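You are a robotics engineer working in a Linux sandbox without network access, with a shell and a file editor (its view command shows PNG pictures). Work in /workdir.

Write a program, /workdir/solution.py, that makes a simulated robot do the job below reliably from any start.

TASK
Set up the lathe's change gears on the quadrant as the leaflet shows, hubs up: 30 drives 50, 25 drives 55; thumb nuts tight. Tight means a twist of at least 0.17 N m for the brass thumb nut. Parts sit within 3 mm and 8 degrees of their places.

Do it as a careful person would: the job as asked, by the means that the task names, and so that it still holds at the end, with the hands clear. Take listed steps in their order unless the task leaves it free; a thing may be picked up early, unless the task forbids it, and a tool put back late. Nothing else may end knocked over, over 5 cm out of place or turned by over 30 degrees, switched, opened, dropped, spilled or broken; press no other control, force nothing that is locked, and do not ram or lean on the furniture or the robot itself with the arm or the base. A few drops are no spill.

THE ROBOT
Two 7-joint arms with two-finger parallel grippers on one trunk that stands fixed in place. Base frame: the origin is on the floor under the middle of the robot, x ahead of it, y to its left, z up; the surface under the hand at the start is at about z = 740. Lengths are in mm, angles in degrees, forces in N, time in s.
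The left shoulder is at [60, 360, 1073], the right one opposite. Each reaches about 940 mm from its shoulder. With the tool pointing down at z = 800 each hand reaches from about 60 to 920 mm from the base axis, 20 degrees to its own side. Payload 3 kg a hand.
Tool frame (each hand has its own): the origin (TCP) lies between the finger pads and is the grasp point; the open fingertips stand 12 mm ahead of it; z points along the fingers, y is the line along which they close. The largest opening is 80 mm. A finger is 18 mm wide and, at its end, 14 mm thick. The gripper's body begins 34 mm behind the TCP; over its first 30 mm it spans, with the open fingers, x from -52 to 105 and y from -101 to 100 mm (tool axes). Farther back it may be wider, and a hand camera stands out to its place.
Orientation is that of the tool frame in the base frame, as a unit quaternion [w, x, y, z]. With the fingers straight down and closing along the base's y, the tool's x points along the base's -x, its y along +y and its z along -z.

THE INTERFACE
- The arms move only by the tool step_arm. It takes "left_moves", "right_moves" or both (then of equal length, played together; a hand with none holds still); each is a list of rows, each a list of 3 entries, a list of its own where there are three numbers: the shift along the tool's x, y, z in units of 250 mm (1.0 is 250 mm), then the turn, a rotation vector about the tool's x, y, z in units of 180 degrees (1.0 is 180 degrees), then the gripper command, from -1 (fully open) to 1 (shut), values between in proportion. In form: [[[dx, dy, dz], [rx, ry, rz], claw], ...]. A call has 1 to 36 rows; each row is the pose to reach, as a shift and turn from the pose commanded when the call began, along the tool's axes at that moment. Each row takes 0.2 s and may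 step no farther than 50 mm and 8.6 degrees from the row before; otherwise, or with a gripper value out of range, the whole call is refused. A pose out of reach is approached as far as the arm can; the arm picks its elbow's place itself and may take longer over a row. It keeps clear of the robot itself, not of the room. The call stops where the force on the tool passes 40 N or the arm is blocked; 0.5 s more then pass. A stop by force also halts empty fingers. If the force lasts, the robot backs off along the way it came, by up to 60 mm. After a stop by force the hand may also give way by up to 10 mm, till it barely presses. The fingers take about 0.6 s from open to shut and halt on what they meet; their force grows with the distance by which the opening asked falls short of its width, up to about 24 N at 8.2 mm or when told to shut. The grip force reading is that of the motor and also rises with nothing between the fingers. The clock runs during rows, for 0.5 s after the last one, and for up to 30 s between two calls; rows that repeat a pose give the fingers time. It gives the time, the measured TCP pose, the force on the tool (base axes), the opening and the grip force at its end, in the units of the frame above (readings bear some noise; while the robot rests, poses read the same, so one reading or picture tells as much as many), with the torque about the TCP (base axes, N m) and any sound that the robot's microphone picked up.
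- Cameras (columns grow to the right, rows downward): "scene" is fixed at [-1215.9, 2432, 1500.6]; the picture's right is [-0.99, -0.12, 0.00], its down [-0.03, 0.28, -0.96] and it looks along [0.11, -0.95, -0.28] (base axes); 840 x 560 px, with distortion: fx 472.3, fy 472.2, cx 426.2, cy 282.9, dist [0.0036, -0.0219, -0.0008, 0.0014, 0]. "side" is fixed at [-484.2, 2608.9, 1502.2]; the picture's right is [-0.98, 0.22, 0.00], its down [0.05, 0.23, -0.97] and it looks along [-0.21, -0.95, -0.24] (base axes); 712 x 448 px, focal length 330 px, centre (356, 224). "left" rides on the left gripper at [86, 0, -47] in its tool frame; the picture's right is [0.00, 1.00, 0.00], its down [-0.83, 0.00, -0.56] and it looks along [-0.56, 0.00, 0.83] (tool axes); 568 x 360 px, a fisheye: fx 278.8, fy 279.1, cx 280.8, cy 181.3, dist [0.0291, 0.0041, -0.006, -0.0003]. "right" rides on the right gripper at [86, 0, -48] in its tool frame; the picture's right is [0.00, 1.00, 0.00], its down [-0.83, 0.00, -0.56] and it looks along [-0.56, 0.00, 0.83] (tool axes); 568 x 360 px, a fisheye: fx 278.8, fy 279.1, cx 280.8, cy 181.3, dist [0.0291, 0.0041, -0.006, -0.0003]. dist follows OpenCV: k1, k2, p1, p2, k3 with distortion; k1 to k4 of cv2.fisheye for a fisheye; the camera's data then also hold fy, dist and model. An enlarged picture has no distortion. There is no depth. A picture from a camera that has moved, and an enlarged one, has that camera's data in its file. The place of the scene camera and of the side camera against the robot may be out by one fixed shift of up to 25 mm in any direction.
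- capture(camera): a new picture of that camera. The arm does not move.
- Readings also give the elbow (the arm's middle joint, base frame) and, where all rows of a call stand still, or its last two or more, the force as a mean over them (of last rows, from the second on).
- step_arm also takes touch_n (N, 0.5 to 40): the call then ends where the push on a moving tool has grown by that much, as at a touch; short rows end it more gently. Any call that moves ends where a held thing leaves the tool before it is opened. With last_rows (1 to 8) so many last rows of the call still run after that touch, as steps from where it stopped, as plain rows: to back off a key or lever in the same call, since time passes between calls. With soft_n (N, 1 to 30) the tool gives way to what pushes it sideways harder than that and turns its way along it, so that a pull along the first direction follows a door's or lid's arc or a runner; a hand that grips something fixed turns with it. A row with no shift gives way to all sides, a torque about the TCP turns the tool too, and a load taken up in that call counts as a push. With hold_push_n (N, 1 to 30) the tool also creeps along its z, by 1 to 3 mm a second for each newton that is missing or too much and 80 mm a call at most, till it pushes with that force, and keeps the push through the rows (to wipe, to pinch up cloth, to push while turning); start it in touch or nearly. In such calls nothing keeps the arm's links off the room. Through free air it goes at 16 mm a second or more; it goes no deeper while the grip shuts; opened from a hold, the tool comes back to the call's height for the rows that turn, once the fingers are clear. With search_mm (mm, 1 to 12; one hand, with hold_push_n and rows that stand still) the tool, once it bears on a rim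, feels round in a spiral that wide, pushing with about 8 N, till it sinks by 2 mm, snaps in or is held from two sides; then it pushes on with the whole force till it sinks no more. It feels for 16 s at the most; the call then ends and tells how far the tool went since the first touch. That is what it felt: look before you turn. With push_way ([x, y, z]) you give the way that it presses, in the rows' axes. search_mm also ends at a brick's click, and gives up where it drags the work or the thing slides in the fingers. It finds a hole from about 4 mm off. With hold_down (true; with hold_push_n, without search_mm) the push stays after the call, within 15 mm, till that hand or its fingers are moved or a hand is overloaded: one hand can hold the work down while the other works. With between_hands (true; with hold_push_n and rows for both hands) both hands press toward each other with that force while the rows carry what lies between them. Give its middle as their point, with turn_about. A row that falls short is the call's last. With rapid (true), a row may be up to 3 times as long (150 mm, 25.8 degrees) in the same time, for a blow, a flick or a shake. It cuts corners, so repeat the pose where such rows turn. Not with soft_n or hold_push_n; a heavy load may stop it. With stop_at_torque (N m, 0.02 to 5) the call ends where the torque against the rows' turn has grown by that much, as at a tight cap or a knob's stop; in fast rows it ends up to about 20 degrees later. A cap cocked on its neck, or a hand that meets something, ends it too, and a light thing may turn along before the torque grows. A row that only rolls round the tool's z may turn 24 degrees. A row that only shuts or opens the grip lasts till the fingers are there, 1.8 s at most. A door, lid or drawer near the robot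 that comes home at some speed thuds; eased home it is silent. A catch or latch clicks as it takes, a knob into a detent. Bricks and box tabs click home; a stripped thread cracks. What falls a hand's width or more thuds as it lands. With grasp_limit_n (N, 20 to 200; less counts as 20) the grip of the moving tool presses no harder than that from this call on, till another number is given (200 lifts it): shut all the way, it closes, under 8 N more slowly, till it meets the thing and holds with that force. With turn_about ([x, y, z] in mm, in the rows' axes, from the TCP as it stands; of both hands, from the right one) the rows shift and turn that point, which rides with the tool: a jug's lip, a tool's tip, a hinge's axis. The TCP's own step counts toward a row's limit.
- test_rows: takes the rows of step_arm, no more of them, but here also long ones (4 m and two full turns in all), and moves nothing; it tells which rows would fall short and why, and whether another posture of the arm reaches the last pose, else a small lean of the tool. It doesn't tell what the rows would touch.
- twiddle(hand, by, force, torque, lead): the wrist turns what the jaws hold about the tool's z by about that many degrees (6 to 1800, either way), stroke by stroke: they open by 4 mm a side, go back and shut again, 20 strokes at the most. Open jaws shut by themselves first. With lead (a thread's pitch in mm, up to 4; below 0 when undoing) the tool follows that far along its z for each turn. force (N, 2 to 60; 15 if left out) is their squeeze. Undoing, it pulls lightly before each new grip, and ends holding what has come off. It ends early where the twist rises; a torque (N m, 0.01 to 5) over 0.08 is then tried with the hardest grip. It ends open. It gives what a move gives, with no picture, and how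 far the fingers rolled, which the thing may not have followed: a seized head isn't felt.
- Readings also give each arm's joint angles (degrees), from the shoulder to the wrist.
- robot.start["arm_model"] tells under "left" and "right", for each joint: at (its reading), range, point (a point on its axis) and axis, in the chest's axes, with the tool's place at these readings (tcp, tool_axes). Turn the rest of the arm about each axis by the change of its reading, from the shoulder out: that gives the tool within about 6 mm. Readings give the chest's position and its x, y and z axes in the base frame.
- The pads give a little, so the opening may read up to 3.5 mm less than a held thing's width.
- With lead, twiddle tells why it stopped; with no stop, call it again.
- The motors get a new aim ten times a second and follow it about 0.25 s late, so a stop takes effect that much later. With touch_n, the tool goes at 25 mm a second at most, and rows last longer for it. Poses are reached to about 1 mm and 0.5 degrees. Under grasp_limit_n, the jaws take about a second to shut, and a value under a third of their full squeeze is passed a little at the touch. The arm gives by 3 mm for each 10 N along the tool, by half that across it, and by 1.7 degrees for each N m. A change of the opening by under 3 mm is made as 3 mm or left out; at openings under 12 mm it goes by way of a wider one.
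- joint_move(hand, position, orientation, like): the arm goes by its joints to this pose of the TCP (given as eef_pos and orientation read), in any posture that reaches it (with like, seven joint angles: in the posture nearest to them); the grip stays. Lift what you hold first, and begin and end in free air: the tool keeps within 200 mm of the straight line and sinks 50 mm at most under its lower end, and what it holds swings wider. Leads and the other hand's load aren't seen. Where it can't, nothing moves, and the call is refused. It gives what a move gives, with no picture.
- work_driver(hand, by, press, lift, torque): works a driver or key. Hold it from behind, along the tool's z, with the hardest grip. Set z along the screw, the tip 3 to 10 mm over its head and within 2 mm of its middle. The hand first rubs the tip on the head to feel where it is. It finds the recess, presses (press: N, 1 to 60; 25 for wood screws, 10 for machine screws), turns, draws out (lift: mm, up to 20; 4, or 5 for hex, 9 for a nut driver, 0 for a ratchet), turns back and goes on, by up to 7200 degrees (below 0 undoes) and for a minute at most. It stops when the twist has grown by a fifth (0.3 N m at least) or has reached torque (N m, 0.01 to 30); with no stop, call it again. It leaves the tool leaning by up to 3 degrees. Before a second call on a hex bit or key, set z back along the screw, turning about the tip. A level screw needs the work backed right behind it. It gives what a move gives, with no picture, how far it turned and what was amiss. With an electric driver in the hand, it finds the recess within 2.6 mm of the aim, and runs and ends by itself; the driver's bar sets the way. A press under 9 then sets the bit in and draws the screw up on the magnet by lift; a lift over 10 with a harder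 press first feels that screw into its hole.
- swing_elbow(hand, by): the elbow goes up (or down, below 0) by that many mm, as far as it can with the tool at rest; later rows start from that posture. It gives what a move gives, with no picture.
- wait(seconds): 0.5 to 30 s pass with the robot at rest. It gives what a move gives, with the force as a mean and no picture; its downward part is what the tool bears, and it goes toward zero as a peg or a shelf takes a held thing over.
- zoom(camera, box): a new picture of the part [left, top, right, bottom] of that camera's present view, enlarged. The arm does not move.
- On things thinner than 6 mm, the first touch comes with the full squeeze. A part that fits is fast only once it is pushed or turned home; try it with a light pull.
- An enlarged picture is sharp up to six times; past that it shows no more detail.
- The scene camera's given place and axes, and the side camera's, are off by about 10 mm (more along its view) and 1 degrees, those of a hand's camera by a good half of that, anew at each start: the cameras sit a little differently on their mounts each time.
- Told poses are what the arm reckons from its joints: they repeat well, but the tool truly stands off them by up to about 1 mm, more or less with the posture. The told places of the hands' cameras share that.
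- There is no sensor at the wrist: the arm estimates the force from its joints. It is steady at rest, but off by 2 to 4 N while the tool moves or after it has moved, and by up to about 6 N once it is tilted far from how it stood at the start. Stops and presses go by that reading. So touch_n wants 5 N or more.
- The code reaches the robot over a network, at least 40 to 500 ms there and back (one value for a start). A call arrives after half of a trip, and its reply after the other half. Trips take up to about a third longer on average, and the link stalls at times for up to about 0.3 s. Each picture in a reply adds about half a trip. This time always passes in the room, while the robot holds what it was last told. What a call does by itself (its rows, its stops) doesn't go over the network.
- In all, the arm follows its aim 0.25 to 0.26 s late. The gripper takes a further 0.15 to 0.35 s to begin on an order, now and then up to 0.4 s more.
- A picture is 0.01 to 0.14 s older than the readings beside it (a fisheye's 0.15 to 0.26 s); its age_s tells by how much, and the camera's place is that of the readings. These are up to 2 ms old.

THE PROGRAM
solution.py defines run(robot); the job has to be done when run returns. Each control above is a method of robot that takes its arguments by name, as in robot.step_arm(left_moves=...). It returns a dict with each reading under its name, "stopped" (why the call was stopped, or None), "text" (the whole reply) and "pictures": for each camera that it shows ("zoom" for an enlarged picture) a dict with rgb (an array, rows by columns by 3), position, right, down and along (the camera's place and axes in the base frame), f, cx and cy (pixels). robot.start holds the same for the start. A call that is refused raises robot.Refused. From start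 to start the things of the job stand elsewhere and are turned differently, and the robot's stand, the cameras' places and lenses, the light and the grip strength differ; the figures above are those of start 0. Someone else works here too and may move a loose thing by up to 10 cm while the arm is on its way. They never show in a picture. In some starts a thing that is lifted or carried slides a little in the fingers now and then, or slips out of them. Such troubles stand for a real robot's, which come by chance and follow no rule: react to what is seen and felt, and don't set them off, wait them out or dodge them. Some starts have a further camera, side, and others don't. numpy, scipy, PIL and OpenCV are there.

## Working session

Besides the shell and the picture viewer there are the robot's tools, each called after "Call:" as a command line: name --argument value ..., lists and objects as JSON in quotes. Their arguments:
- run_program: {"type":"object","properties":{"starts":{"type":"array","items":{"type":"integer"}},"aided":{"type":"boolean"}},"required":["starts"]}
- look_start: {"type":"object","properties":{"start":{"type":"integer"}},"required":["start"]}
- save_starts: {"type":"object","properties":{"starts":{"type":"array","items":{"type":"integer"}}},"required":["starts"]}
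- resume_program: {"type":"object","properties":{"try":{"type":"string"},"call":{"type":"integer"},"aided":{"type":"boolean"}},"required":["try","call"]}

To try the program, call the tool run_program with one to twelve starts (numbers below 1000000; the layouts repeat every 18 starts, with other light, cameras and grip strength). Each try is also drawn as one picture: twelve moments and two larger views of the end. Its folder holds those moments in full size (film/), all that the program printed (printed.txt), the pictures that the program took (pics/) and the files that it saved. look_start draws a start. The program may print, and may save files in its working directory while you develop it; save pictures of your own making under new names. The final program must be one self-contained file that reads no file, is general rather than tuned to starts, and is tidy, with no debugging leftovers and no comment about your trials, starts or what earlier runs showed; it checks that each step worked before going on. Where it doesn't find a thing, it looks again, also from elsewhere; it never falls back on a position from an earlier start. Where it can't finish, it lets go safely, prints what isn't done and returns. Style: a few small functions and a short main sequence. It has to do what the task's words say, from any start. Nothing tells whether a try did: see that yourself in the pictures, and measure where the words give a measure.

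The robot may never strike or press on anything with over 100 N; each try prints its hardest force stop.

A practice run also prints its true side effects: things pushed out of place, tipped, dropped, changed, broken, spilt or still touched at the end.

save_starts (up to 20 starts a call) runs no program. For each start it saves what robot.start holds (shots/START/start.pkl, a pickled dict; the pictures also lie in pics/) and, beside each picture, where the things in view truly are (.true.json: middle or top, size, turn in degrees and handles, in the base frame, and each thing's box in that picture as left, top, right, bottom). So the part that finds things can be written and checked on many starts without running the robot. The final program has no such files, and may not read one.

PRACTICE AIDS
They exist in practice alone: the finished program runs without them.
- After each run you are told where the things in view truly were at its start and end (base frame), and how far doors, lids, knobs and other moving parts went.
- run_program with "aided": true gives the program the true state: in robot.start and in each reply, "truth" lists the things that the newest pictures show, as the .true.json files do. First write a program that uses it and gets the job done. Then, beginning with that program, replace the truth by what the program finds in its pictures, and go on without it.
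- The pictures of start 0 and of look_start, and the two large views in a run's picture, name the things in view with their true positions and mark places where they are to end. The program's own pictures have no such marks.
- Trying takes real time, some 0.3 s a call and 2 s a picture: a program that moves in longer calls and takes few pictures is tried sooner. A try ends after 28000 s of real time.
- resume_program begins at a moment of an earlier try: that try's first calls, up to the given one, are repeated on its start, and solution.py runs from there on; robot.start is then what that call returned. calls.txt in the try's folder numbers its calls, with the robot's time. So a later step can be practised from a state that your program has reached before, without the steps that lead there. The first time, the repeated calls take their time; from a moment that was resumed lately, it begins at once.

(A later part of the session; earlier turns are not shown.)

```bash
cd /workdir; cat > /tmp/lay.py <<'E'
import json,glob,pickle
for s in range(18):
    th={}
    for f in glob.glob(f'shots/{s}/pics/*.true.json'):
        for t in json.load(open(f))['things']:
            th[(t['name'],tuple(t['centre']))]=t
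    d=pickle.load(open(f'shots/{s}/start.pkl','rb'))
    print('==',s,d['left_eef_pos'],d['right_eef_pos'],d['left_orientation'],d['right_orientation'],list(d['pictures']),d['chest position'])
    for k in sorted(th):
        t=th[k]; print('   ',t['name'],t['centre'],t.get('size'),t.get('yaw'),t.get('tilt'),t.get('foot_top_z'))
E
python3 /tmp/lay.py
```

```text
== 0 [593.7, 252.7, 1079.4] [434.1, -216.8, 1064.8] [0.0, -0.001, 1.0, 0.0] [0.0, -0.001, 1.0, 0.0] ['scene', 'right', 'left', 'side'] [-0.1, -0.1, 1073.0]
    black stud washer [635.0, 140.0, 759.0] [24.0, 24.0, 4.0] -90.0 0 [757.0, 761.0]
    black stud washer [635.0, 200.0, 759.0] [24.0, 24.0, 4.0] -90.0 0 [757.0, 761.0]
    black stud washer [635.0, 260.0, 759.0] [24.0, 24.0, 4.0] -90.0 0 [757.0, 761.0]
    brass thumb nut [549.0, -104.0, 746.0] [24.0, 24.0, 12.0] 71.0 0 [740.0, 752.0]
    brass thumb nut [592.0, -213.0, 755.0] [24.0, 24.0, 12.0] 150.0 0 [749.0, 761.0]
    brass thumb nut [657.0, -138.0, 755.0] [24.0, 24.0, 12.0] -105.0 0 [749.0, 761.0]
    bronze spacer [620.0, 348.0, 757.0] [22.0, 22.0, 17.0] 19.0 0 [749.0, 766.0]
    bronze spacer [821.0, 137.0, 757.0] [22.0, 22.0, 17.0] -170.0 0 [749.0, 766.0]
    fifty five tooth gear [790.0, -195.0, 757.0] [71.0, 71.0, 17.0] -90.0 0 [749.0, 766.0]
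    fifty tooth gear [828.0, 331.0, 757.0] [65.0, 65.0, 17.0] 65.0 0 [749.0, 766.0]
    forty tooth gear [695.0, -195.0, 757.0] [52.0, 52.0, 17.0] -90.0 0 [749.0, 766.0]
    gear kit board [720.0, 55.0, 751.0] [640.0, 270.0, 22.0] -90.0 0 [740.0, 762.0]
    gear quadrant [740.0, 55.0, 790.0] [200.0, 110.0, 82.0] -90.0 0 [749.0, 830.0]
    thirty tooth gear [792.0, 234.0, 757.0] [40.0, 40.0, 17.0] -170.0 0 [749.0, 766.0]
    twenty five tooth gear [733.0, -126.0, 757.0] [34.0, 34.0, 17.0] -99.0 0 [749.0, 766.0]
    yellow duster [728.0, 525.0, 766.0] None None None None
== 1 [608.2, 268.9, 994.1] [383.8, -145.8, 1065.3] [0.0, -0.001, 1.0, 0.0] [0.0, 0.0, 1.0, 0.0] ['scene', 'right', 'left', 'side'] [0.1, -0.2, 1073.2]
    black stud washer [585.0, 140.0, 759.0] [24.0, 24.0, 4.0] -90.0 0 [757.0, 761.0]
    black stud washer [585.0, 200.0, 759.0] [24.0, 24.0, 4.0] -90.0 0 [757.0, 761.0]
    black stud washer [585.0, 260.0, 759.0] [24.0, 24.0, 4.0] -90.0 0 [757.0, 761.0]
    brass thumb nut [499.0, 14.0, 746.0] [24.0, 24.0, 12.0] 17.0 0 [740.0, 752.0]
    brass thumb nut [500.0, -46.0, 746.0] [24.0, 24.0, 12.0] 113.0 0 [740.0, 752.0]
    brass thumb nut [599.0, 67.0, 755.0] [24.0, 24.0, 12.0] 32.0 0 [749.0, 761.0]
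    bronze spacer [764.0, 295.0, 757.0] [22.0, 22.0, 17.0] 165.0 0 [749.0, 766.0]
    bronze spacer [777.0, 119.0, 757.0] [22.0, 22.0, 17.0] -100.0 0 [749.0, 766.0]
    fifty five tooth gear [778.0, -246.0, 757.0] [71.0, 71.0, 17.0] 39.0 0 [749.0, 766.0]
    fifty tooth gear [565.0, 337.0, 757.0] [65.0, 65.0, 17.0] 132.0 0 [749.0, 766.0]
    forty tooth gear [645.0, -195.0, 757.0] [52.0, 52.0, 17.0] -90.0 0 [749.0, 766.0]
    gear kit board [670.0, 55.0, 751.0] [640.0, 270.0, 22.0] -90.0 0 [740.0, 762.0]
    gear quadrant [690.0, 55.0, 790.0] [200.0, 110.0, 82.0] -90.0 0 [749.0, 830.0]
    thirty tooth gear [724.0, 206.0, 757.0] [40.0, 40.0, 17.0] 178.0 0 [749.0, 766.0]
    twenty five tooth gear [641.0, -118.0, 757.0] [34.0, 34.0, 17.0] 103.0 0 [749.0, 766.0]
    yellow duster [678.0, 525.0, 766.0] None None None None
== 2 [590.0, 199.2, 1044.5] [601.6, -293.4, 1005.2] [0.0, -0.001, 1.0, 0.0] [0.0, -0.001, 1.0, 0.0] ['scene', 'right', 'left', 'side'] [0.0, 0.2, 1073.1]
    black stud washer [635.0, 140.0, 759.0] [24.0, 24.0, 4.0] -90.0 0 [757.0, 761.0]
    black stud washer [635.0, 200.0, 759.0] [24.0, 24.0, 4.0] -90.0 0 [757.0, 761.0]
    black stud washer [635.0, 260.0, 759.0] [24.0, 24.0, 4.0] -90.0 0 [757.0, 761.0]
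    brass thumb nut [506.0, -22.0, 746.0] [24.0, 24.0, 12.0] -146.0 0 [740.0, 752.0]
    brass thumb nut [552.0, 116.0, 746.0] [24.0, 24.0, 12.0] 122.0 0 [740.0, 752.0]
    brass thumb nut [619.0, -153.0, 755.0] [24.0, 24.0, 12.0] 178.0 0 [749.0, 761.0]
    bronze spacer [672.0, 267.0, 757.0] [22.0, 22.0, 17.0] 175.0 0 [749.0, 766.0]
    bronze spacer [784.0, 261.0, 757.0] [22.0, 22.0, 17.0] 13.0 0 [749.0, 766.0]
    fifty five tooth gear [790.0, -195.0, 757.0] [71.0, 71.0, 17.0] -90.0 0 [749.0, 766.0]
    fifty tooth gear [767.0, 363.0, 757.0] [65.0, 65.0, 17.0] -89.0 0 [749.0, 766.0]
    forty tooth gear [695.0, -195.0, 757.0] [52.0, 52.0, 17.0] -90.0 0 [749.0, 766.0]
    gear kit board [720.0, 55.0, 751.0] [640.0, 270.0, 22.0] -90.0 0 [740.0, 762.0]
    gear quadrant [740.0, 55.0, 790.0] [200.0, 110.0, 82.0] -90.0 0 [749.0, 830.0]
    thirty tooth gear [684.0, 328.0, 757.0] [40.0, 40.0, 17.0] -154.0 0 [749.0, 766.0]
    twenty five tooth gear [690.0, -78.0, 757.0] [34.0, 34.0, 17.0] -102.0 0 [749.0, 766.0]
    yellow duster [728.0, 525.0, 766.0] None None None None
== 3 [576.3, 265.3, 1087.1] [431.0, -222.2, 1050.2] [0.0, -0.001, 1.0, 0.0] [0.001, -0.001, 1.0, 0.001] ['scene', 'right', 'left', 'side'] [0.0, -0.1, 1072.9]
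    black stud washer [585.0, 140.0, 759.0] [24.0, 24.0, 4.0] -90.0 0 [757.0, 761.0]
    black stud washer [585.0, 200.0, 759.0] [24.0, 24.0, 4.0] -90.0 0 [757.0, 761.0]
    black stud washer [585.0, 260.0, 759.0] [24.0, 24.0, 4.0] -90.0 0 [757.0, 761.0]
    brass thumb nut [470.0, 45.0, 746.0] [24.0, 24.0, 12.0] -22.0 0 [740.0, 752.0]
    brass thumb nut [525.0, 110.0, 751.0] [24.0, 24.0, 12.0] -50.0 27 [738.0, 764.0]
    brass thumb nut [557.0, -131.0, 755.0] [24.0, 24.0, 12.0] 19.0 0 [749.0, 761.0]
    bronze spacer [629.0, 345.0, 757.0] [22.0, 22.0, 17.0] -117.0 0 [749.0, 766.0]
    bronze spacer [689.0, 198.0, 757.0] [22.0, 22.0, 17.0] -36.0 0 [749.0, 766.0]
    fifty five tooth gear [740.0, -195.0, 757.0] [71.0, 71.0, 17.0] -90.0 0 [749.0, 766.0]
    fifty tooth gear [734.0, 274.0, 757.0] [65.0, 65.0, 17.0] 143.0 0 [749.0, 766.0]
    forty tooth gear [645.0, -195.0, 757.0] [52.0, 52.0, 17.0] -90.0 0 [749.0, 766.0]
    gear kit board [670.0, 55.0, 751.0] [640.0, 270.0, 22.0] -90.0 0 [740.0, 762.0]
    gear quadrant [690.0, 55.0, 790.0] [200.0, 110.0, 82.0] -90.0 0 [749.0, 830.0]
    thirty tooth gear [529.0, 204.0, 756.0] [40.0, 40.0, 17.0] -91.0 25 [739.0, 772.0]
    twenty five tooth gear [776.0, -124.0, 757.0] [34.0, 34.0, 17.0] -70.0 0 [749.0, 766.0]
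    yellow duster [678.0, 525.0, 766.0] None None None None
== 4 [524.0, 135.7, 1027.4] [549.9, -308.2, 1034.2] [0.0, 0.0, 1.0, 0.0] [0.0, 0.0, 1.0, 0.0] ['scene', 'right', 'left', 'side'] [0.1, 0.0, 1073.0]
    black stud washer [585.0, 40.0, 759.0] [24.0, 24.0, 4.0] -90.0 0 [757.0, 761.0]
    black stud washer [585.0, 100.0, 759.0] [24.0, 24.0, 4.0] -90.0 0 [757.0, 761.0]
    black stud washer [585.0, 160.0, 759.0] [24.0, 24.0, 4.0] -90.0 0 [757.0, 761.0]
    brass thumb nut [426.0, -166.0, 746.0] [24.0, 24.0, 12.0] -113.0 0 [740.0, 752.0]
    brass thumb nut [537.0, -223.0, 755.0] [24.0, 24.0, 12.0] -160.0 0 [749.0, 761.0]
    brass thumb nut [565.0, -140.0, 755.0] [24.0, 24.0, 12.0] 61.0 0 [749.0, 761.0]
    bronze spacer [543.0, 104.0, 757.0] [22.0, 22.0, 17.0] 10.0 0 [749.0, 766.0]
    bronze spacer [785.0, 33.0, 757.0] [22.0, 22.0, 17.0] 84.0 0 [749.0, 766.0]
    fifty five tooth gear [740.0, -318.0, 757.0] [71.0, 71.0, 17.0] 139.0 0 [749.0, 766.0]
    fifty tooth gear [740.0, 205.0, 757.0] [65.0, 65.0, 17.0] -90.0 0 [749.0, 766.0]
    forty tooth gear [645.0, -295.0, 757.0] [52.0, 52.0, 17.0] -90.0 0 [749.0, 766.0]
    gear kit board [670.0, -45.0, 751.0] [640.0, 270.0, 22.0] -90.0 0 [740.0, 762.0]
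    gear quadrant [690.0, -45.0, 790.0] [200.0, 110.0, 82.0] -90.0 0 [749.0, 830.0]
    thirty tooth gear [568.0, 239.0, 757.0] [40.0, 40.0, 17.0] -167.0 0 [749.0, 766.0]
    twenty five tooth gear [678.0, -185.0, 757.0] [34.0, 34.0, 17.0] 112.0 0 [749.0, 766.0]
    yellow duster [678.0, 425.0, 766.0] None None None None
== 5 [581.8, 240.0, 1091.2] [490.4, -203.7, 995.8] [0.001, 0.0, 1.0, 0.0] [-0.001, 0.0, 1.0, 0.0] ['scene', 'right', 'left', 'side'] [-0.0, 0.0, 1073.1]
    black stud washer [635.0, 140.0, 759.0] [24.0, 24.0, 4.0] -90.0 0 [757.0, 761.0]
    black stud washer [635.0, 200.0, 759.0] [24.0, 24.0, 4.0] -90.0 0 [757.0, 761.0]
    black stud washer [635.0, 260.0, 759.0] [24.0, 24.0, 4.0] -90.0 0 [757.0, 761.0]
    brass thumb nut [545.0, 22.0, 746.0] [24.0, 24.0, 12.0] 65.0 0 [740.0, 752.0]
    brass thumb nut [571.0, -112.0, 746.0] [24.0, 24.0, 12.0] 108.0 0 [740.0, 752.0]
    brass thumb nut [596.0, 97.0, 755.0] [24.0, 24.0, 12.0] 170.0 0 [749.0, 761.0]
    bronze spacer [823.0, 109.0, 757.0] [22.0, 22.0, 17.0] 173.0 0 [749.0, 766.0]
    bronze spacer [825.0, 160.0, 757.0] [22.0, 22.0, 17.0] 137.0 0 [749.0, 766.0]
    fifty five tooth gear [808.0, -235.0, 757.0] [71.0, 71.0, 17.0] 115.0 0 [749.0, 766.0]
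    fifty tooth gear [823.0, 330.0, 757.0] [65.0, 65.0, 17.0] -155.0 0 [749.0, 766.0]
    forty tooth gear [695.0, -195.0, 757.0] [52.0, 52.0, 17.0] -90.0 0 [749.0, 766.0]
    gear kit board [720.0, 55.0, 751.0] [640.0, 270.0, 22.0] -90.0 0 [740.0, 762.0]
    gear quadrant [740.0, 55.0, 790.0] [200.0, 110.0, 82.0] -90.0 0 [749.0, 830.0]
    thirty tooth gear [667.0, 355.0, 757.0] [40.0, 40.0, 17.0] 151.0 0 [749.0, 766.0]
    twenty five tooth gear [718.0, -132.0, 757.0] [34.0, 34.0, 17.0] -62.0 0 [749.0, 766.0]
== 6 [642.9, 212.2, 1001.7] [426.8, -230.0, 1039.8] [0.0, -0.001, 1.0, 0.0] [0.001, -0.001, 1.0, 0.001] ['scene', 'right', 'left', 'side'] [-0.1, 0.1, 1073.0]
    black stud washer [585.0, 140.0, 759.0] [24.0, 24.0, 4.0] -90.0 0 [757.0, 761.0]
    black stud washer [585.0, 200.0, 759.0] [24.0, 24.0, 4.0] -90.0 0 [757.0, 761.0]
    black stud washer [585.0, 260.0, 759.0] [24.0, 24.0, 4.0] -90.0 0 [757.0, 761.0]
    brass thumb nut [504.0, -197.0, 746.0] [24.0, 24.0, 12.0] 94.0 0 [740.0, 752.0]
    brass thumb nut [524.0, -133.0, 750.0] [24.0, 24.0, 12.0] -101.0 25 [739.0, 762.0]
    brass thumb nut [563.0, 79.0, 755.0] [24.0, 24.0, 12.0] 124.0 0 [749.0, 761.0]
    bronze spacer [502.0, 171.0, 748.0] [22.0, 22.0, 17.0] 124.0 0 [740.0, 757.0]
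    bronze spacer [679.0, 237.0, 757.0] [22.0, 22.0, 17.0] -113.0 0 [749.0, 766.0]
    fifty five tooth gear [732.0, -222.0, 757.0] [71.0, 71.0, 17.0] -85.0 0 [749.0, 766.0]
    fifty tooth gear [749.0, 347.0, 757.0] [65.0, 65.0, 17.0] 72.0 0 [749.0, 766.0]
    forty tooth gear [645.0, -195.0, 757.0] [52.0, 52.0, 17.0] -90.0 0 [749.0, 766.0]
    gear kit board [670.0, 55.0, 751.0] [640.0, 270.0, 22.0] -90.0 0 [740.0, 762.0]
    gear leaflet [920.0, 55.0, 873.0] [420.0, 193.0, 265.0] -90.0 0 [740.0, 1005.0]
    gear quadrant [690.0, 55.0, 790.0] [200.0, 110.0, 82.0] -90.0 0 [749.0, 830.0]
    thirty tooth gear [626.0, 328.0, 757.0] [40.0, 40.0, 17.0] 92.0 0 [749.0, 766.0]
    twenty five tooth gear [757.0, -82.0, 757.0] [34.0, 34.0, 17.0] -175.0 0 [749.0, 766.0]
== 7 [592.6, 266.2, 1065.0] [660.6, -228.7, 1065.2] [0.001, 0.001, 1.0, 0.0] [0.0, -0.001, 1.0, 0.0] ['scene', 'right', 'left', 'side'] [0.1, -0.2, 1073.2]
    black stud washer [585.0, 140.0, 759.0] [24.0, 24.0, 4.0] -90.0 0 [757.0, 761.0]
    black stud washer [585.0, 200.0, 759.0] [24.0, 24.0, 4.0] -90.0 0 [757.0, 761.0]
    black stud washer [585.0, 260.0, 759.0] [24.0, 24.0, 4.0] -90.0 0 [757.0, 761.0]
    brass thumb nut [541.0, -128.0, 755.0] [24.0, 24.0, 12.0] -172.0 0 [749.0, 761.0]
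    brass thumb nut [567.0, -195.0, 755.0] [24.0, 24.0, 12.0] -30.0 0 [749.0, 761.0]
    brass thumb nut [568.0, 55.0, 755.0] [24.0, 24.0, 12.0] -74.0 0 [749.0, 761.0]
    bronze spacer [596.0, 364.0, 757.0] [22.0, 22.0, 17.0] 23.0 0 [749.0, 766.0]
    bronze spacer [719.0, 221.0, 757.0] [22.0, 22.0, 17.0] 124.0 0 [749.0, 766.0]
    fifty five tooth gear [752.0, -175.0, 757.0] [71.0, 71.0, 17.0] -156.0 0 [749.0, 766.0]
    fifty tooth gear [743.0, 354.0, 757.0] [65.0, 65.0, 17.0] 113.0 0 [749.0, 766.0]
    forty tooth gear [645.0, -195.0, 757.0] [52.0, 52.0, 17.0] -90.0 0 [749.0, 766.0]
    gear kit board [670.0, 55.0, 751.0] [640.0, 270.0, 22.0] -90.0 0 [740.0, 762.0]
    gear quadrant [690.0, 55.0, 790.0] [200.0, 110.0, 82.0] -90.0 0 [749.0, 830.0]
    thirty tooth gear [781.0, 198.0, 757.0] [40.0, 40.0, 17.0] 80.0 0 [749.0, 766.0]
    twenty five tooth gear [614.0, -105.0, 757.0] [34.0, 34.0, 17.0] 58.0 0 [749.0, 766.0]
    yellow duster [678.0, 525.0, 766.0] None None None None
== 8 [596.3, 200.5, 1085.3] [624.6, -307.5, 1025.3] [0.0, 0.0, 1.0, 0.0] [0.001, -0.001, 1.0, 0.0] ['scene', 'right', 'left', 'side'] [-0.1, 0.0, 1073.0]
    black stud washer [585.0, 140.0, 759.0] [24.0, 24.0, 4.0] -90.0 0 [757.0, 761.0]
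    black stud washer [585.0, 200.0, 759.0] [24.0, 24.0, 4.0] -90.0 0 [757.0, 761.0]
    black stud washer [585.0, 260.0, 759.0] [24.0, 24.0, 4.0] -90.0 0 [757.0, 761.0]
    brass thumb nut [506.0, -70.0, 746.0] [24.0, 24.0, 12.0] -43.0 0 [740.0, 752.0]
    brass thumb nut [542.0, 112.0, 755.0] [24.0, 24.0, 12.0] 119.0 0 [749.0, 761.0]
    brass thumb nut [543.0, 56.0, 755.0] [24.0, 24.0, 12.0] 40.0 0 [749.0, 761.0]
    bronze spacer [634.0, 359.0, 757.0] [22.0, 22.0, 17.0] 103.0 0 [749.0, 766.0]
    bronze spacer [781.0, 105.0, 757.0] [22.0, 22.0, 17.0] 77.0 0 [749.0, 766.0]
    fifty five tooth gear [769.0, -253.0, 757.0] [71.0, 71.0, 17.0] 167.0 0 [749.0, 766.0]
    fifty tooth gear [720.0, 358.0, 757.0] [65.0, 65.0, 17.0] 103.0 0 [749.0, 766.0]
    forty tooth gear [645.0, -195.0, 757.0] [52.0, 52.0, 17.0] -90.0 0 [749.0, 766.0]
    gear kit board [670.0, 55.0, 751.0] [640.0, 270.0, 22.0] -90.0 0 [740.0, 762.0]
    gear quadrant [690.0, 55.0, 790.0] [200.0, 110.0, 82.0] -90.0 0 [749.0, 830.0]
    thirty tooth gear [739.0, 266.0, 757.0] [40.0, 40.0, 17.0] -165.0 0 [749.0, 766.0]
    twenty five tooth gear [777.0, -125.0, 757.0] [34.0, 34.0, 17.0] 101.0 0 [749.0, 766.0]
== 9 [565.8, 307.4, 1086.4] [639.5, -193.4, 1082.4] [0.0, 0.0, 1.0, 0.0] [0.0, 0.0, 1.0, 0.0] ['scene', 'right', 'left', 'side'] [-0.2, -0.1, 1073.1]
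    black stud washer [585.0, 140.0, 759.0] [24.0, 24.0, 4.0] -90.0 0 [757.0, 761.0]
    black stud washer [585.0, 200.0, 759.0] [24.0, 24.0, 4.0] -90.0 0 [757.0, 761.0]
    black stud washer [585.0, 260.0, 759.0] [24.0, 24.0, 4.0] -90.0 0 [757.0, 761.0]
    brass thumb nut [496.0, 38.0, 746.0] [24.0, 24.0, 12.0] 90.0 0 [740.0, 752.0]
    brass thumb nut [500.0, -63.0, 746.0] [24.0, 24.0, 12.0] 129.0 0 [740.0, 752.0]
    brass thumb nut [591.0, 97.0, 755.0] [24.0, 24.0, 12.0] -77.0 0 [749.0, 761.0]
    bronze spacer [631.0, 194.0, 757.0] [22.0, 22.0, 17.0] -42.0 0 [749.0, 766.0]
    bronze spacer [639.0, 241.0, 757.0] [22.0, 22.0, 17.0] -124.0 0 [749.0, 766.0]
    fifty five tooth gear [757.0, -188.0, 757.0] [71.0, 71.0, 17.0] -58.0 0 [749.0, 766.0]
    fifty tooth gear [758.0, 257.0, 757.0] [65.0, 65.0, 17.0] -40.0 0 [749.0, 766.0]
    forty tooth gear [645.0, -195.0, 757.0] [52.0, 52.0, 17.0] -90.0 0 [749.0, 766.0]
    gear kit board [670.0, 55.0, 751.0] [640.0, 270.0, 22.0] -90.0 0 [740.0, 762.0]
    gear quadrant [690.0, 55.0, 790.0] [200.0, 110.0, 82.0] -90.0 0 [749.0, 830.0]
    thirty tooth gear [605.0, 364.0, 757.0] [40.0, 40.0, 17.0] -66.0 0 [749.0, 766.0]
    twenty five tooth gear [781.0, 7.0, 757.0] [34.0, 34.0, 17.0] -7.0 0 [749.0, 766.0]
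    yellow duster [678.0, 525.0, 766.0] None None None None
== 10 [609.3, 317.4, 1100.1] [629.2, -189.4, 1016.3] [0.0, -0.001, 1.0, 0.0] [0.0, 0.0, 1.0, 0.0] ['scene', 'right', 'left', 'side'] [0.1, 0.0, 1073.0]
    black stud washer [635.0, 140.0, 759.0] [24.0, 24.0, 4.0] -90.0 0 [757.0, 761.0]
    black stud washer [635.0, 200.0, 759.0] [24.0, 24.0, 4.0] -90.0 0 [757.0, 761.0]
    black stud washer [635.0, 260.0, 759.0] [24.0, 24.0, 4.0] -90.0 0 [757.0, 761.0]
    brass thumb nut [556.0, 123.0, 746.0] [24.0, 24.0, 12.0] -86.0 0 [740.0, 752.0]
    brass thumb nut [566.0, -4.0, 746.0] [24.0, 24.0, 12.0] 176.0 0 [740.0, 752.0]
    brass thumb nut [636.0, 40.0, 755.0] [24.0, 24.0, 12.0] 15.0 0 [749.0, 761.0]
    bronze spacer [660.0, 341.0, 757.0] [22.0, 22.0, 17.0] -139.0 0 [749.0, 766.0]
    bronze spacer [691.0, 289.0, 757.0] [22.0, 22.0, 17.0] 97.0 0 [749.0, 766.0]
    fifty five tooth gear [828.0, -207.0, 757.0] [71.0, 71.0, 17.0] 178.0 0 [749.0, 766.0]
    fifty tooth gear [783.0, 293.0, 757.0] [65.0, 65.0, 17.0] -176.0 0 [749.0, 766.0]
    forty tooth gear [695.0, -195.0, 757.0] [52.0, 52.0, 17.0] -90.0 0 [749.0, 766.0]
    gear kit board [720.0, 55.0, 751.0] [640.0, 270.0, 22.0] -90.0 0 [740.0, 762.0]
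    gear quadrant [740.0, 55.0, 790.0] [200.0, 110.0, 82.0] -90.0 0 [749.0, 830.0]
    thirty tooth gear [835.0, 135.0, 757.0] [40.0, 40.0, 17.0] 94.0 0 [749.0, 766.0]
    twenty five tooth gear [683.0, -97.0, 757.0] [34.0, 34.0, 17.0] 137.0 0 [749.0, 766.0]
    yellow duster [728.0, 525.0, 766.0] None None None None
== 11 [490.4, 217.6, 1099.0] [573.6, -174.6, 1036.6] [0.0, -0.001, 1.0, 0.0] [0.0, -0.001, 1.0, 0.0] ['scene', 'right', 'left', 'side'] [0.1, 0.1, 1073.2]
    black stud washer [585.0, 140.0, 759.0] [24.0, 24.0, 4.0] -90.0 0 [757.0, 761.0]
    black stud washer [585.0, 200.0, 759.0] [24.0, 24.0, 4.0] -90.0 0 [757.0, 761.0]
    black stud washer [585.0, 260.0, 759.0] [24.0, 24.0, 4.0] -90.0 0 [757.0, 761.0]
    brass thumb nut [499.0, -56.0, 746.0] [24.0, 24.0, 12.0] -162.0 0 [740.0, 752.0]
    brass thumb nut [536.0, 84.0, 755.0] [24.0, 24.0, 12.0] 165.0 0 [749.0, 761.0]
    brass thumb nut [602.0, -24.0, 755.0] [24.0, 24.0, 12.0] -93.0 0 [749.0, 761.0]
    bronze spacer [603.0, 355.0, 757.0] [22.0, 22.0, 17.0] 34.0 0 [749.0, 766.0]
    bronze spacer [683.0, 294.0, 757.0] [22.0, 22.0, 17.0] -90.0 0 [749.0, 766.0]
    fifty five tooth gear [730.0, -239.0, 757.0] [71.0, 71.0, 17.0] -79.0 0 [749.0, 766.0]
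    fifty tooth gear [719.0, 364.0, 757.0] [65.0, 65.0, 17.0] -77.0 0 [749.0, 766.0]
    forty tooth gear [645.0, -195.0, 757.0] [52.0, 52.0, 17.0] -90.0 0 [749.0, 766.0]
    gear kit board [670.0, 55.0, 751.0] [640.0, 270.0, 22.0] -90.0 0 [740.0, 762.0]
    gear quadrant [690.0, 55.0, 790.0] [200.0, 110.0, 82.0] -90.0 0 [749.0, 830.0]
    thirty tooth gear [758.0, 284.0, 757.0] [40.0, 40.0, 17.0] 118.0 0 [749.0, 766.0]
    twenty five tooth gear [644.0, -112.0, 757.0] [34.0, 34.0, 17.0] 154.0 0 [749.0, 766.0]
== 12 [660.7, 117.0, 1001.0] [423.2, -302.7, 1097.8] [0.0, 0.0, 1.0, 0.0] [0.0, 0.0, 1.0, 0.0] ['scene', 'right', 'left', 'side'] [-0.2, -0.0, 1072.9]
    black stud washer [585.0, 40.0, 759.0] [24.0, 24.0, 4.0] -90.0 0 [757.0, 761.0]
    black stud washer [585.0, 100.0, 759.0] [24.0, 24.0, 4.0] -90.0 0 [757.0, 761.0]
    black stud washer [585.0, 160.0, 759.0] [24.0, 24.0, 4.0] -90.0 0 [757.0, 761.0]
    brass thumb nut [505.0, -114.0, 746.0] [24.0, 24.0, 12.0] -40.0 0 [740.0, 752.0]
    brass thumb nut [530.0, 0.0, 752.0] [24.0, 24.0, 12.0] -126.0 41 [736.0, 768.0]
    brass thumb nut [588.0, -258.0, 755.0] [24.0, 24.0, 12.0] 136.0 0 [749.0, 761.0]
    bronze spacer [591.0, 222.0, 757.0] [22.0, 22.0, 17.0] 63.0 0 [749.0, 766.0]
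    bronze spacer [667.0, 257.0, 757.0] [22.0, 22.0, 17.0] -40.0 0 [749.0, 766.0]
    fifty five tooth gear [736.0, -320.0, 757.0] [71.0, 71.0, 17.0] 2.0 0 [749.0, 766.0]
    fifty tooth gear [748.0, 196.0, 757.0] [65.0, 65.0, 17.0] 96.0 0 [749.0, 766.0]
    gear kit board [670.0, -45.0, 751.0] [640.0, 270.0, 22.0] -90.0 0 [740.0, 762.0]
    gear leaflet [925.0, -77.0, 873.0] [420.0, 193.0, 265.0] -89.0 0 [740.0, 1005.0]
    gear quadrant [690.0, -45.0, 790.0] [200.0, 110.0, 82.0] -90.0 0 [749.0, 830.0]
    thirty tooth gear [653.0, 180.0, 757.0] [40.0, 40.0, 17.0] -89.0 0 [749.0, 766.0]
    twenty five tooth gear [658.0, -227.0, 757.0] [34.0, 34.0, 17.0] -79.0 0 [749.0, 766.0]
    yellow duster [678.0, 425.0, 766.0] None None None None
== 13 [517.5, 223.7, 1025.6] [436.4, -211.8, 1059.3] [0.0, 0.0, 1.0, 0.0] [0.0, -0.001, 1.0, 0.0] ['scene', 'right', 'left', 'side'] [-0.1, -0.1, 1072.9]
    black stud washer [585.0, 140.0, 759.0] [24.0, 24.0, 4.0] -90.0 0 [757.0, 761.0]
    black stud washer [585.0, 200.0, 759.0] [24.0, 24.0, 4.0] -90.0 0 [757.0, 761.0]
    black stud washer [585.0, 260.0, 759.0] [24.0, 24.0, 4.0] -90.0 0 [757.0, 761.0]
    brass thumb nut [501.0, 87.0, 746.0] [24.0, 24.0, 12.0] -99.0 0 [740.0, 752.0]
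    brass thumb nut [507.0, 20.0, 746.0] [24.0, 24.0, 12.0] -86.0 0 [740.0, 752.0]
    brass thumb nut [527.0, -154.0, 751.0] [24.0, 24.0, 12.0] 105.0 30 [738.0, 764.0]
    bronze spacer [498.0, 183.0, 748.0] [22.0, 22.0, 17.0] -25.0 0 [740.0, 757.0]
    bronze spacer [752.0, 345.0, 757.0] [22.0, 22.0, 17.0] 82.0 0 [749.0, 766.0]
    fifty five tooth gear [740.0, -195.0, 757.0] [71.0, 71.0, 17.0] -90.0 0 [749.0, 766.0]
    fifty tooth gear [586.0, 360.0, 757.0] [65.0, 65.0, 17.0] 128.0 0 [749.0, 766.0]
    forty tooth gear [645.0, -195.0, 757.0] [52.0, 52.0, 17.0] -90.0 0 [749.0, 766.0]
    gear kit board [670.0, 55.0, 751.0] [640.0, 270.0, 22.0] -90.0 0 [740.0, 762.0]
    gear quadrant [690.0, 55.0, 790.0] [200.0, 110.0, 82.0] -90.0 0 [749.0, 830.0]
    thirty tooth gear [774.0, 201.0, 757.0] [40.0, 40.0, 17.0] -138.0 0 [749.0, 766.0]
    twenty five tooth gear [713.0, -89.0, 757.0] [34.0, 34.0, 17.0] -18.0 0 [749.0, 766.0]
    yellow duster [678.0, 525.0, 766.0] None None None None
== 14 [502.6, 177.6, 1063.4] [495.8, -156.6, 996.5] [0.0, 0.0, 1.0, 0.0] [-0.001, 0.001, 1.0, 0.0] ['scene', 'right', 'left', 'side'] [0.1, -0.1, 1072.9]
    black stud washer [585.0, 140.0, 759.0] [24.0, 24.0, 4.0] -90.0 0 [757.0, 761.0]
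    black stud washer [585.0, 200.0, 759.0] [24.0, 24.0, 4.0] -90.0 0 [757.0, 761.0]
    black stud washer [585.0, 260.0, 759.0] [24.0, 24.0, 4.0] -90.0 0 [757.0, 761.0]
    brass thumb nut [526.0, -35.0, 751.0] [24.0, 24.0, 12.0] -102.0 28 [739.0, 763.0]
    brass thumb nut [578.0, 13.0, 755.0] [24.0, 24.0, 12.0] 14.0 0 [749.0, 761.0]
    brass thumb nut [595.0, -133.0, 755.0] [24.0, 24.0, 12.0] 171.0 0 [749.0, 761.0]
    bronze spacer [747.0, 181.0, 757.0] [22.0, 22.0, 17.0] -94.0 0 [749.0, 766.0]
    bronze spacer [772.0, 135.0, 757.0] [22.0, 22.0, 17.0] 21.0 0 [749.0, 766.0]
    fifty five tooth gear [753.0, -221.0, 757.0] [71.0, 71.0, 17.0] 144.0 0 [749.0, 766.0]
    fifty tooth gear [728.0, 327.0, 757.0] [65.0, 65.0, 17.0] -166.0 0 [749.0, 766.0]
    forty tooth gear [645.0, -195.0, 757.0] [52.0, 52.0, 17.0] -90.0 0 [749.0, 766.0]
    gear kit board [670.0, 55.0, 751.0] [640.0, 270.0, 22.0] -90.0 0 [740.0, 762.0]
    gear quadrant [690.0, 55.0, 790.0] [200.0, 110.0, 82.0] -90.0 0 [749.0, 830.0]
    thirty tooth gear [603.0, 357.0, 757.0] [40.0, 40.0, 17.0] -130.0 0 [749.0, 766.0]
    twenty five tooth gear [671.0, -94.0, 757.0] [34.0, 34.0, 17.0] -57.0 0 [749.0, 766.0]
== 15 [525.1, 239.4, 1057.9] [494.5, -175.2, 1017.7] [0.0, 0.0, 1.0, 0.0] [0.0, 0.0, 1.0, 0.0] ['scene', 'right', 'left', 'side'] [-0.2, 0.2, 1073.0]
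    black stud washer [585.0, 140.0, 759.0] [24.0, 24.0, 4.0] -90.0 0 [757.0, 761.0]
    black stud washer [585.0, 200.0, 759.0] [24.0, 24.0, 4.0] -90.0 0 [757.0, 761.0]
    black stud washer [585.0, 260.0, 759.0] [24.0, 24.0, 4.0] -90.0 0 [757.0, 761.0]
    brass thumb nut [509.0, -71.0, 746.0] [24.0, 24.0, 12.0] -41.0 0 [740.0, 752.0]
    brass thumb nut [547.0, -19.0, 755.0] [24.0, 24.0, 12.0] -113.0 0 [749.0, 761.0]
    brass thumb nut [550.0, 40.0, 755.0] [24.0, 24.0, 12.0] 99.0 0 [749.0, 761.0]
    bronze spacer [543.0, 174.0, 757.0] [22.0, 22.0, 17.0] -32.0 0 [749.0, 766.0]
    bronze spacer [722.0, -107.0, 757.0] [22.0, 22.0, 17.0] 11.0 0 [749.0, 766.0]
    fifty five tooth gear [758.0, -217.0, 757.0] [71.0, 71.0, 17.0] -16.0 0 [749.0, 766.0]
    fifty tooth gear [756.0, 353.0, 757.0] [65.0, 65.0, 17.0] -37.0 0 [749.0, 766.0]
    forty tooth gear [645.0, -195.0, 757.0] [52.0, 52.0, 17.0] -90.0 0 [749.0, 766.0]
    gear kit board [670.0, 55.0, 751.0] [640.0, 270.0, 22.0] -90.0 0 [740.0, 762.0]
    gear quadrant [690.0, 55.0, 790.0] [200.0, 110.0, 82.0] -90.0 0 [749.0, 830.0]
    thirty tooth gear [614.0, 344.0, 757.0] [40.0, 40.0, 17.0] 102.0 0 [749.0, 766.0]
    twenty five tooth gear [633.0, -128.0, 757.0] [34.0, 34.0, 17.0] -157.0 0 [749.0, 766.0]
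    yellow duster [678.0, 525.0, 766.0] None None None None
== 16 [498.9, 198.4, 1058.1] [575.7, -196.2, 1072.7] [0.0, 0.0, 1.0, 0.0] [0.0, -0.001, 1.0, 0.0] ['scene', 'right', 'left', 'side'] [0.0, -0.1, 1073.0]
    black stud washer [635.0, 90.0, 759.0] [24.0, 24.0, 4.0] -90.0 0 [757.0, 761.0]
    black stud washer [635.0, 150.0, 759.0] [24.0, 24.0, 4.0] -90.0 0 [757.0, 761.0]
    black stud washer [635.0, 210.0, 759.0] [24.0, 24.0, 4.0] -90.0 0 [757.0, 761.0]
    brass thumb nut [542.0, -65.0, 746.0] [24.0, 24.0, 12.0] -131.0 0 [740.0, 752.0]
    brass thumb nut [557.0, 43.0, 746.0] [24.0, 24.0, 12.0] -24.0 0 [740.0, 752.0]
    brass thumb nut [660.0, -152.0, 755.0] [24.0, 24.0, 12.0] -136.0 0 [749.0, 761.0]
    bronze spacer [559.0, 99.0, 748.0] [22.0, 22.0, 17.0] -137.0 0 [740.0, 757.0]
    bronze spacer [705.0, 282.0, 757.0] [22.0, 22.0, 17.0] 141.0 0 [749.0, 766.0]
    fifty five tooth gear [832.0, -264.0, 757.0] [71.0, 71.0, 17.0] 17.0 0 [749.0, 766.0]
    fifty tooth gear [825.0, 294.0, 757.0] [65.0, 65.0, 17.0] 123.0 0 [749.0, 766.0]
    forty tooth gear [695.0, -245.0, 757.0] [52.0, 52.0, 17.0] -90.0 0 [749.0, 766.0]
    gear kit board [720.0, 5.0, 751.0] [640.0, 270.0, 22.0] -90.0 0 [740.0, 762.0]
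    gear quadrant [740.0, 5.0, 790.0] [200.0, 110.0, 82.0] -90.0 0 [749.0, 830.0]
    thirty tooth gear [756.0, 190.0, 757.0] [40.0, 40.0, 17.0] -90.0 0 [749.0, 766.0]
    twenty five tooth gear [824.0, 141.0, 757.0] [34.0, 34.0, 17.0] -71.0 0 [749.0, 766.0]
== 17 [612.4, 242.4, 1092.3] [643.5, -224.9, 1002.9] [0.0, -0.001, 1.0, 0.0] [0.0, -0.001, 1.0, 0.0] ['scene', 'right', 'left', 'side'] [-0.0, -0.2, 1073.0]
    black stud washer [585.0, 140.0, 759.0] [24.0, 24.0, 4.0] -90.0 0 [757.0, 761.0]
    black stud washer [585.0, 200.0, 759.0] [24.0, 24.0, 4.0] -90.0 0 [757.0, 761.0]
    black stud washer [585.0, 260.0, 759.0] [24.0, 24.0, 4.0] -90.0 0 [757.0, 761.0]
    brass thumb nut [525.0, -145.0, 751.0] [24.0, 24.0, 12.0] -177.0 26 [740.0, 762.0]
    brass thumb nut [583.0, 9.0, 755.0] [24.0, 24.0, 12.0] 29.0 0 [749.0, 761.0]
    brass thumb nut [591.0, 71.0, 755.0] [24.0, 24.0, 12.0] -23.0 0 [749.0, 761.0]
    bronze spacer [625.0, 336.0, 757.0] [22.0, 22.0, 17.0] 43.0 0 [749.0, 766.0]
    bronze spacer [627.0, 226.0, 757.0] [22.0, 22.0, 17.0] -170.0 0 [749.0, 766.0]
    fifty five tooth gear [740.0, -195.0, 757.0] [71.0, 71.0, 17.0] -90.0 0 [749.0, 766.0]
    fifty tooth gear [766.0, 345.0, 757.0] [65.0, 65.0, 17.0] -77.0 0 [749.0, 766.0]
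    forty tooth gear [645.0, -195.0, 757.0] [52.0, 52.0, 17.0] -90.0 0 [749.0, 766.0]
    gear kit board [670.0, 55.0, 751.0] [640.0, 270.0, 22.0] -90.0 0 [740.0, 762.0]
    gear quadrant [690.0, 55.0, 790.0] [200.0, 110.0, 82.0] -90.0 0 [749.0, 830.0]
    thirty tooth gear [782.0, 248.0, 757.0] [40.0, 40.0, 17.0] 155.0 0 [749.0, 766.0]
    twenty five tooth gear [781.0, 1.0, 757.0] [34.0, 34.0, 17.0] 156.0 0 [749.0, 766.0]
    yellow duster [678.0, 525.0, 766.0] None None None None
```

```bash
cd /workdir; mkdir -p my; python3 -c "
import pickle,cv2,numpy as np
for g in range(3):
    rows=[]
    for s in range(g*6,g*6+6):
        d=pickle.load(open(f'shots/{s}/start.pkl','rb'))
        ims=[cv2.resize(d['pictures'][c]['rgb'],(500,317)) for c in ('left','right')]
        im=np.hstack(ims).copy(); cv2.putText(im,str(s),(5,25),0,0.8,(255,0,0),2); rows.append(im)
    M=np.vstack([np.hstack(rows[i:i+2]) for i in (0,2,4)])
    cv2.imwrite(f'my/starts{g}.png',M[:,:,::-1])
"
```

```text
(no output)
```

View /workdir/my/starts0.png

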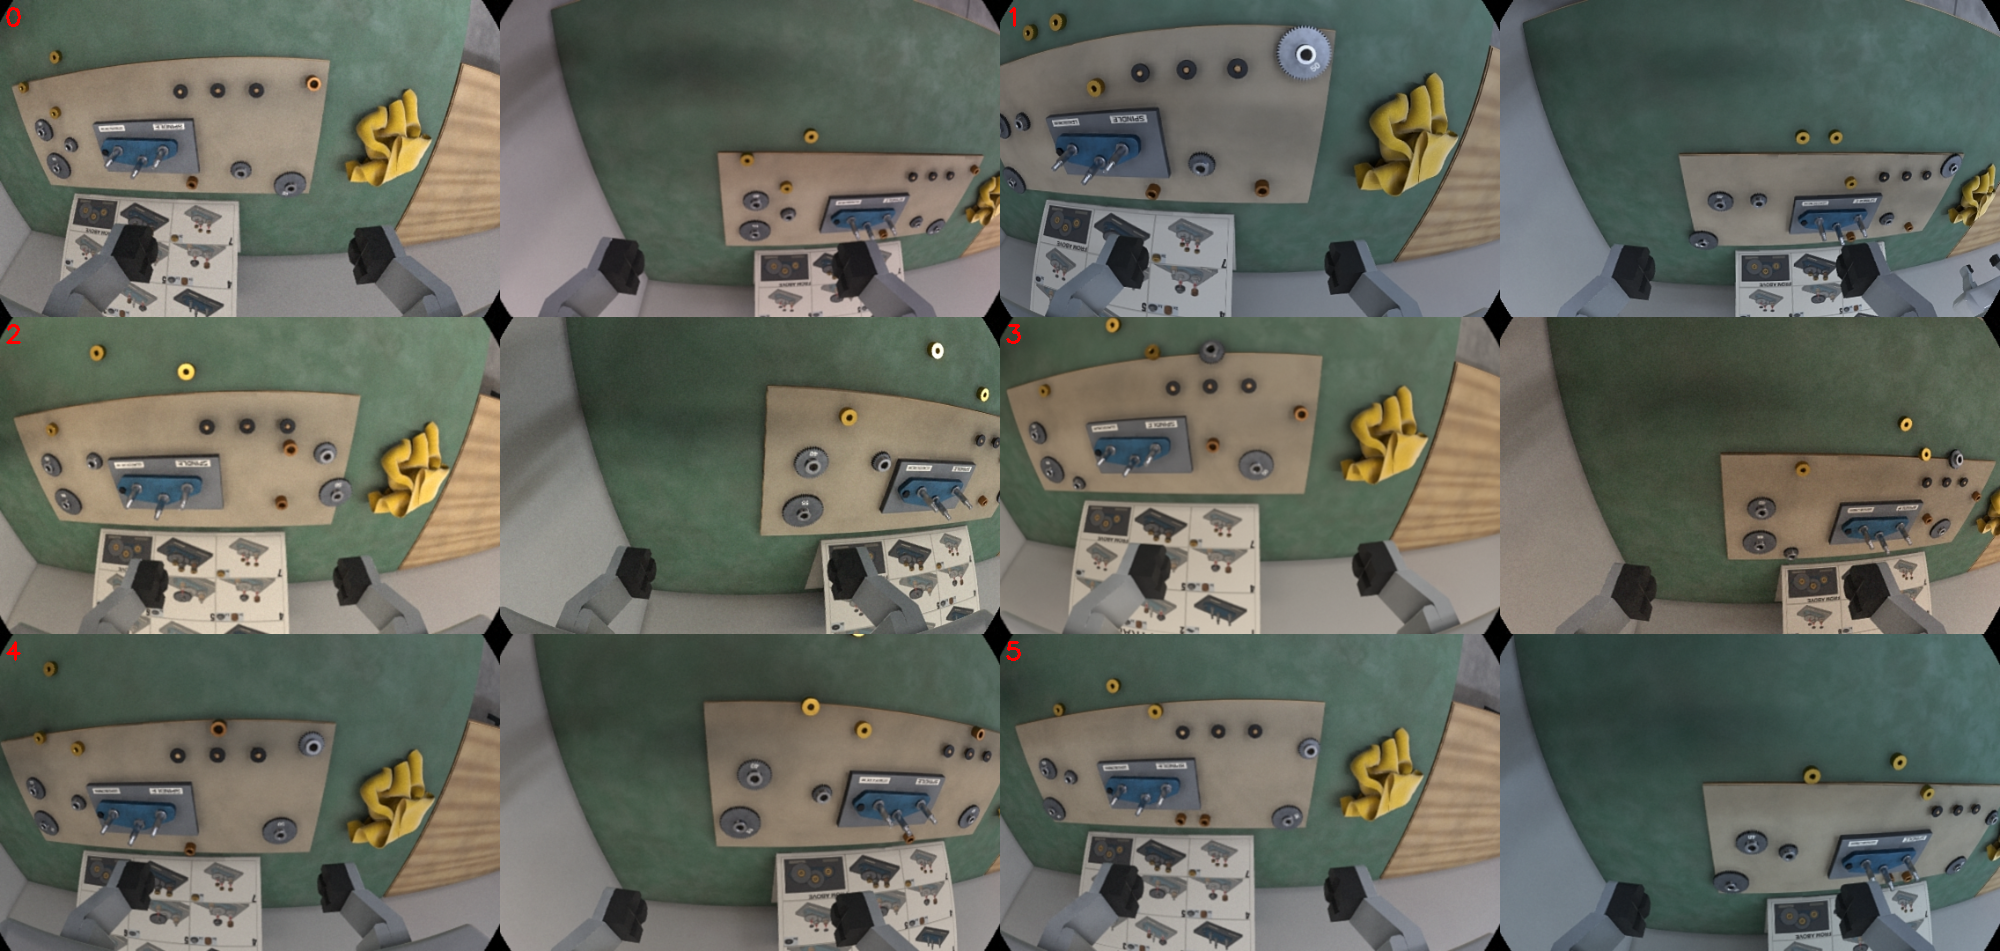

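```bash
cd /workdir; cat > solution.py <<'E'
import numpy as np, cv2, pickle
from scipy.spatial.transform import Rotation as Rot
def R_of(q): return Rot.from_quat([q[1],q[2],q[3],q[0]]).as_matrix()
DOWN=np.diag([-1.,1,-1])
class Arm:
    def __init__(s,robot,h):
        s.r=robot;s.h=h;s.p=np.array(robot.start[h+'_eef_pos']);s.R=R_of(robot.start[h+'_orientation']);s.g=-1
    def go(s,p,R=None,**k):
        R=s.R if R is None else R
        d=s.R.T@(np.array(p)-s.p); rv=Rot.from_matrix(s.R.T@R).as_rotvec(degrees=True)
        n=int(max(1,np.ceil(np.linalg.norm(d)/40),np.ceil(np.linalg.norm(rv)/8)))
        rows=[[list(d*i/n/250),list(rv*i/n/180),s.g] for i in range(1,n+1)]
        o=s.r.step_arm(**{s.h+'_moves':rows},**k); s.p=np.array(p,float); s.R=R
        print(o['text']); print(list(o['pictures']))
        return o
def run(robot):
    L=Arm(robot,'left')
    o=L.go([700,55,1050],DOWN@Rot.from_euler('y',-25,degrees=True).as_matrix())
    o=robot.capture(camera='left'); print(o['text'])
    z=robot.zoom(camera='left',box=[100,0,468,360]); print(z['text'], {k:(v if k!='rgb' else v.shape) for k,v in z['pictures']['zoom'].items()})
    o=L.go([700,55,1050],DOWN@Rot.from_euler('y',25,degrees=True).as_matrix())
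    o=robot.capture(camera='left')
    z=robot.zoom(camera='left',box=[100,0,468,360])
    o=L.go([700,55,900],DOWN)
    o=robot.capture(camera='left')
    z=robot.zoom(camera='left',box=[150,50,420,300])
E
```

```text
(no output)
```

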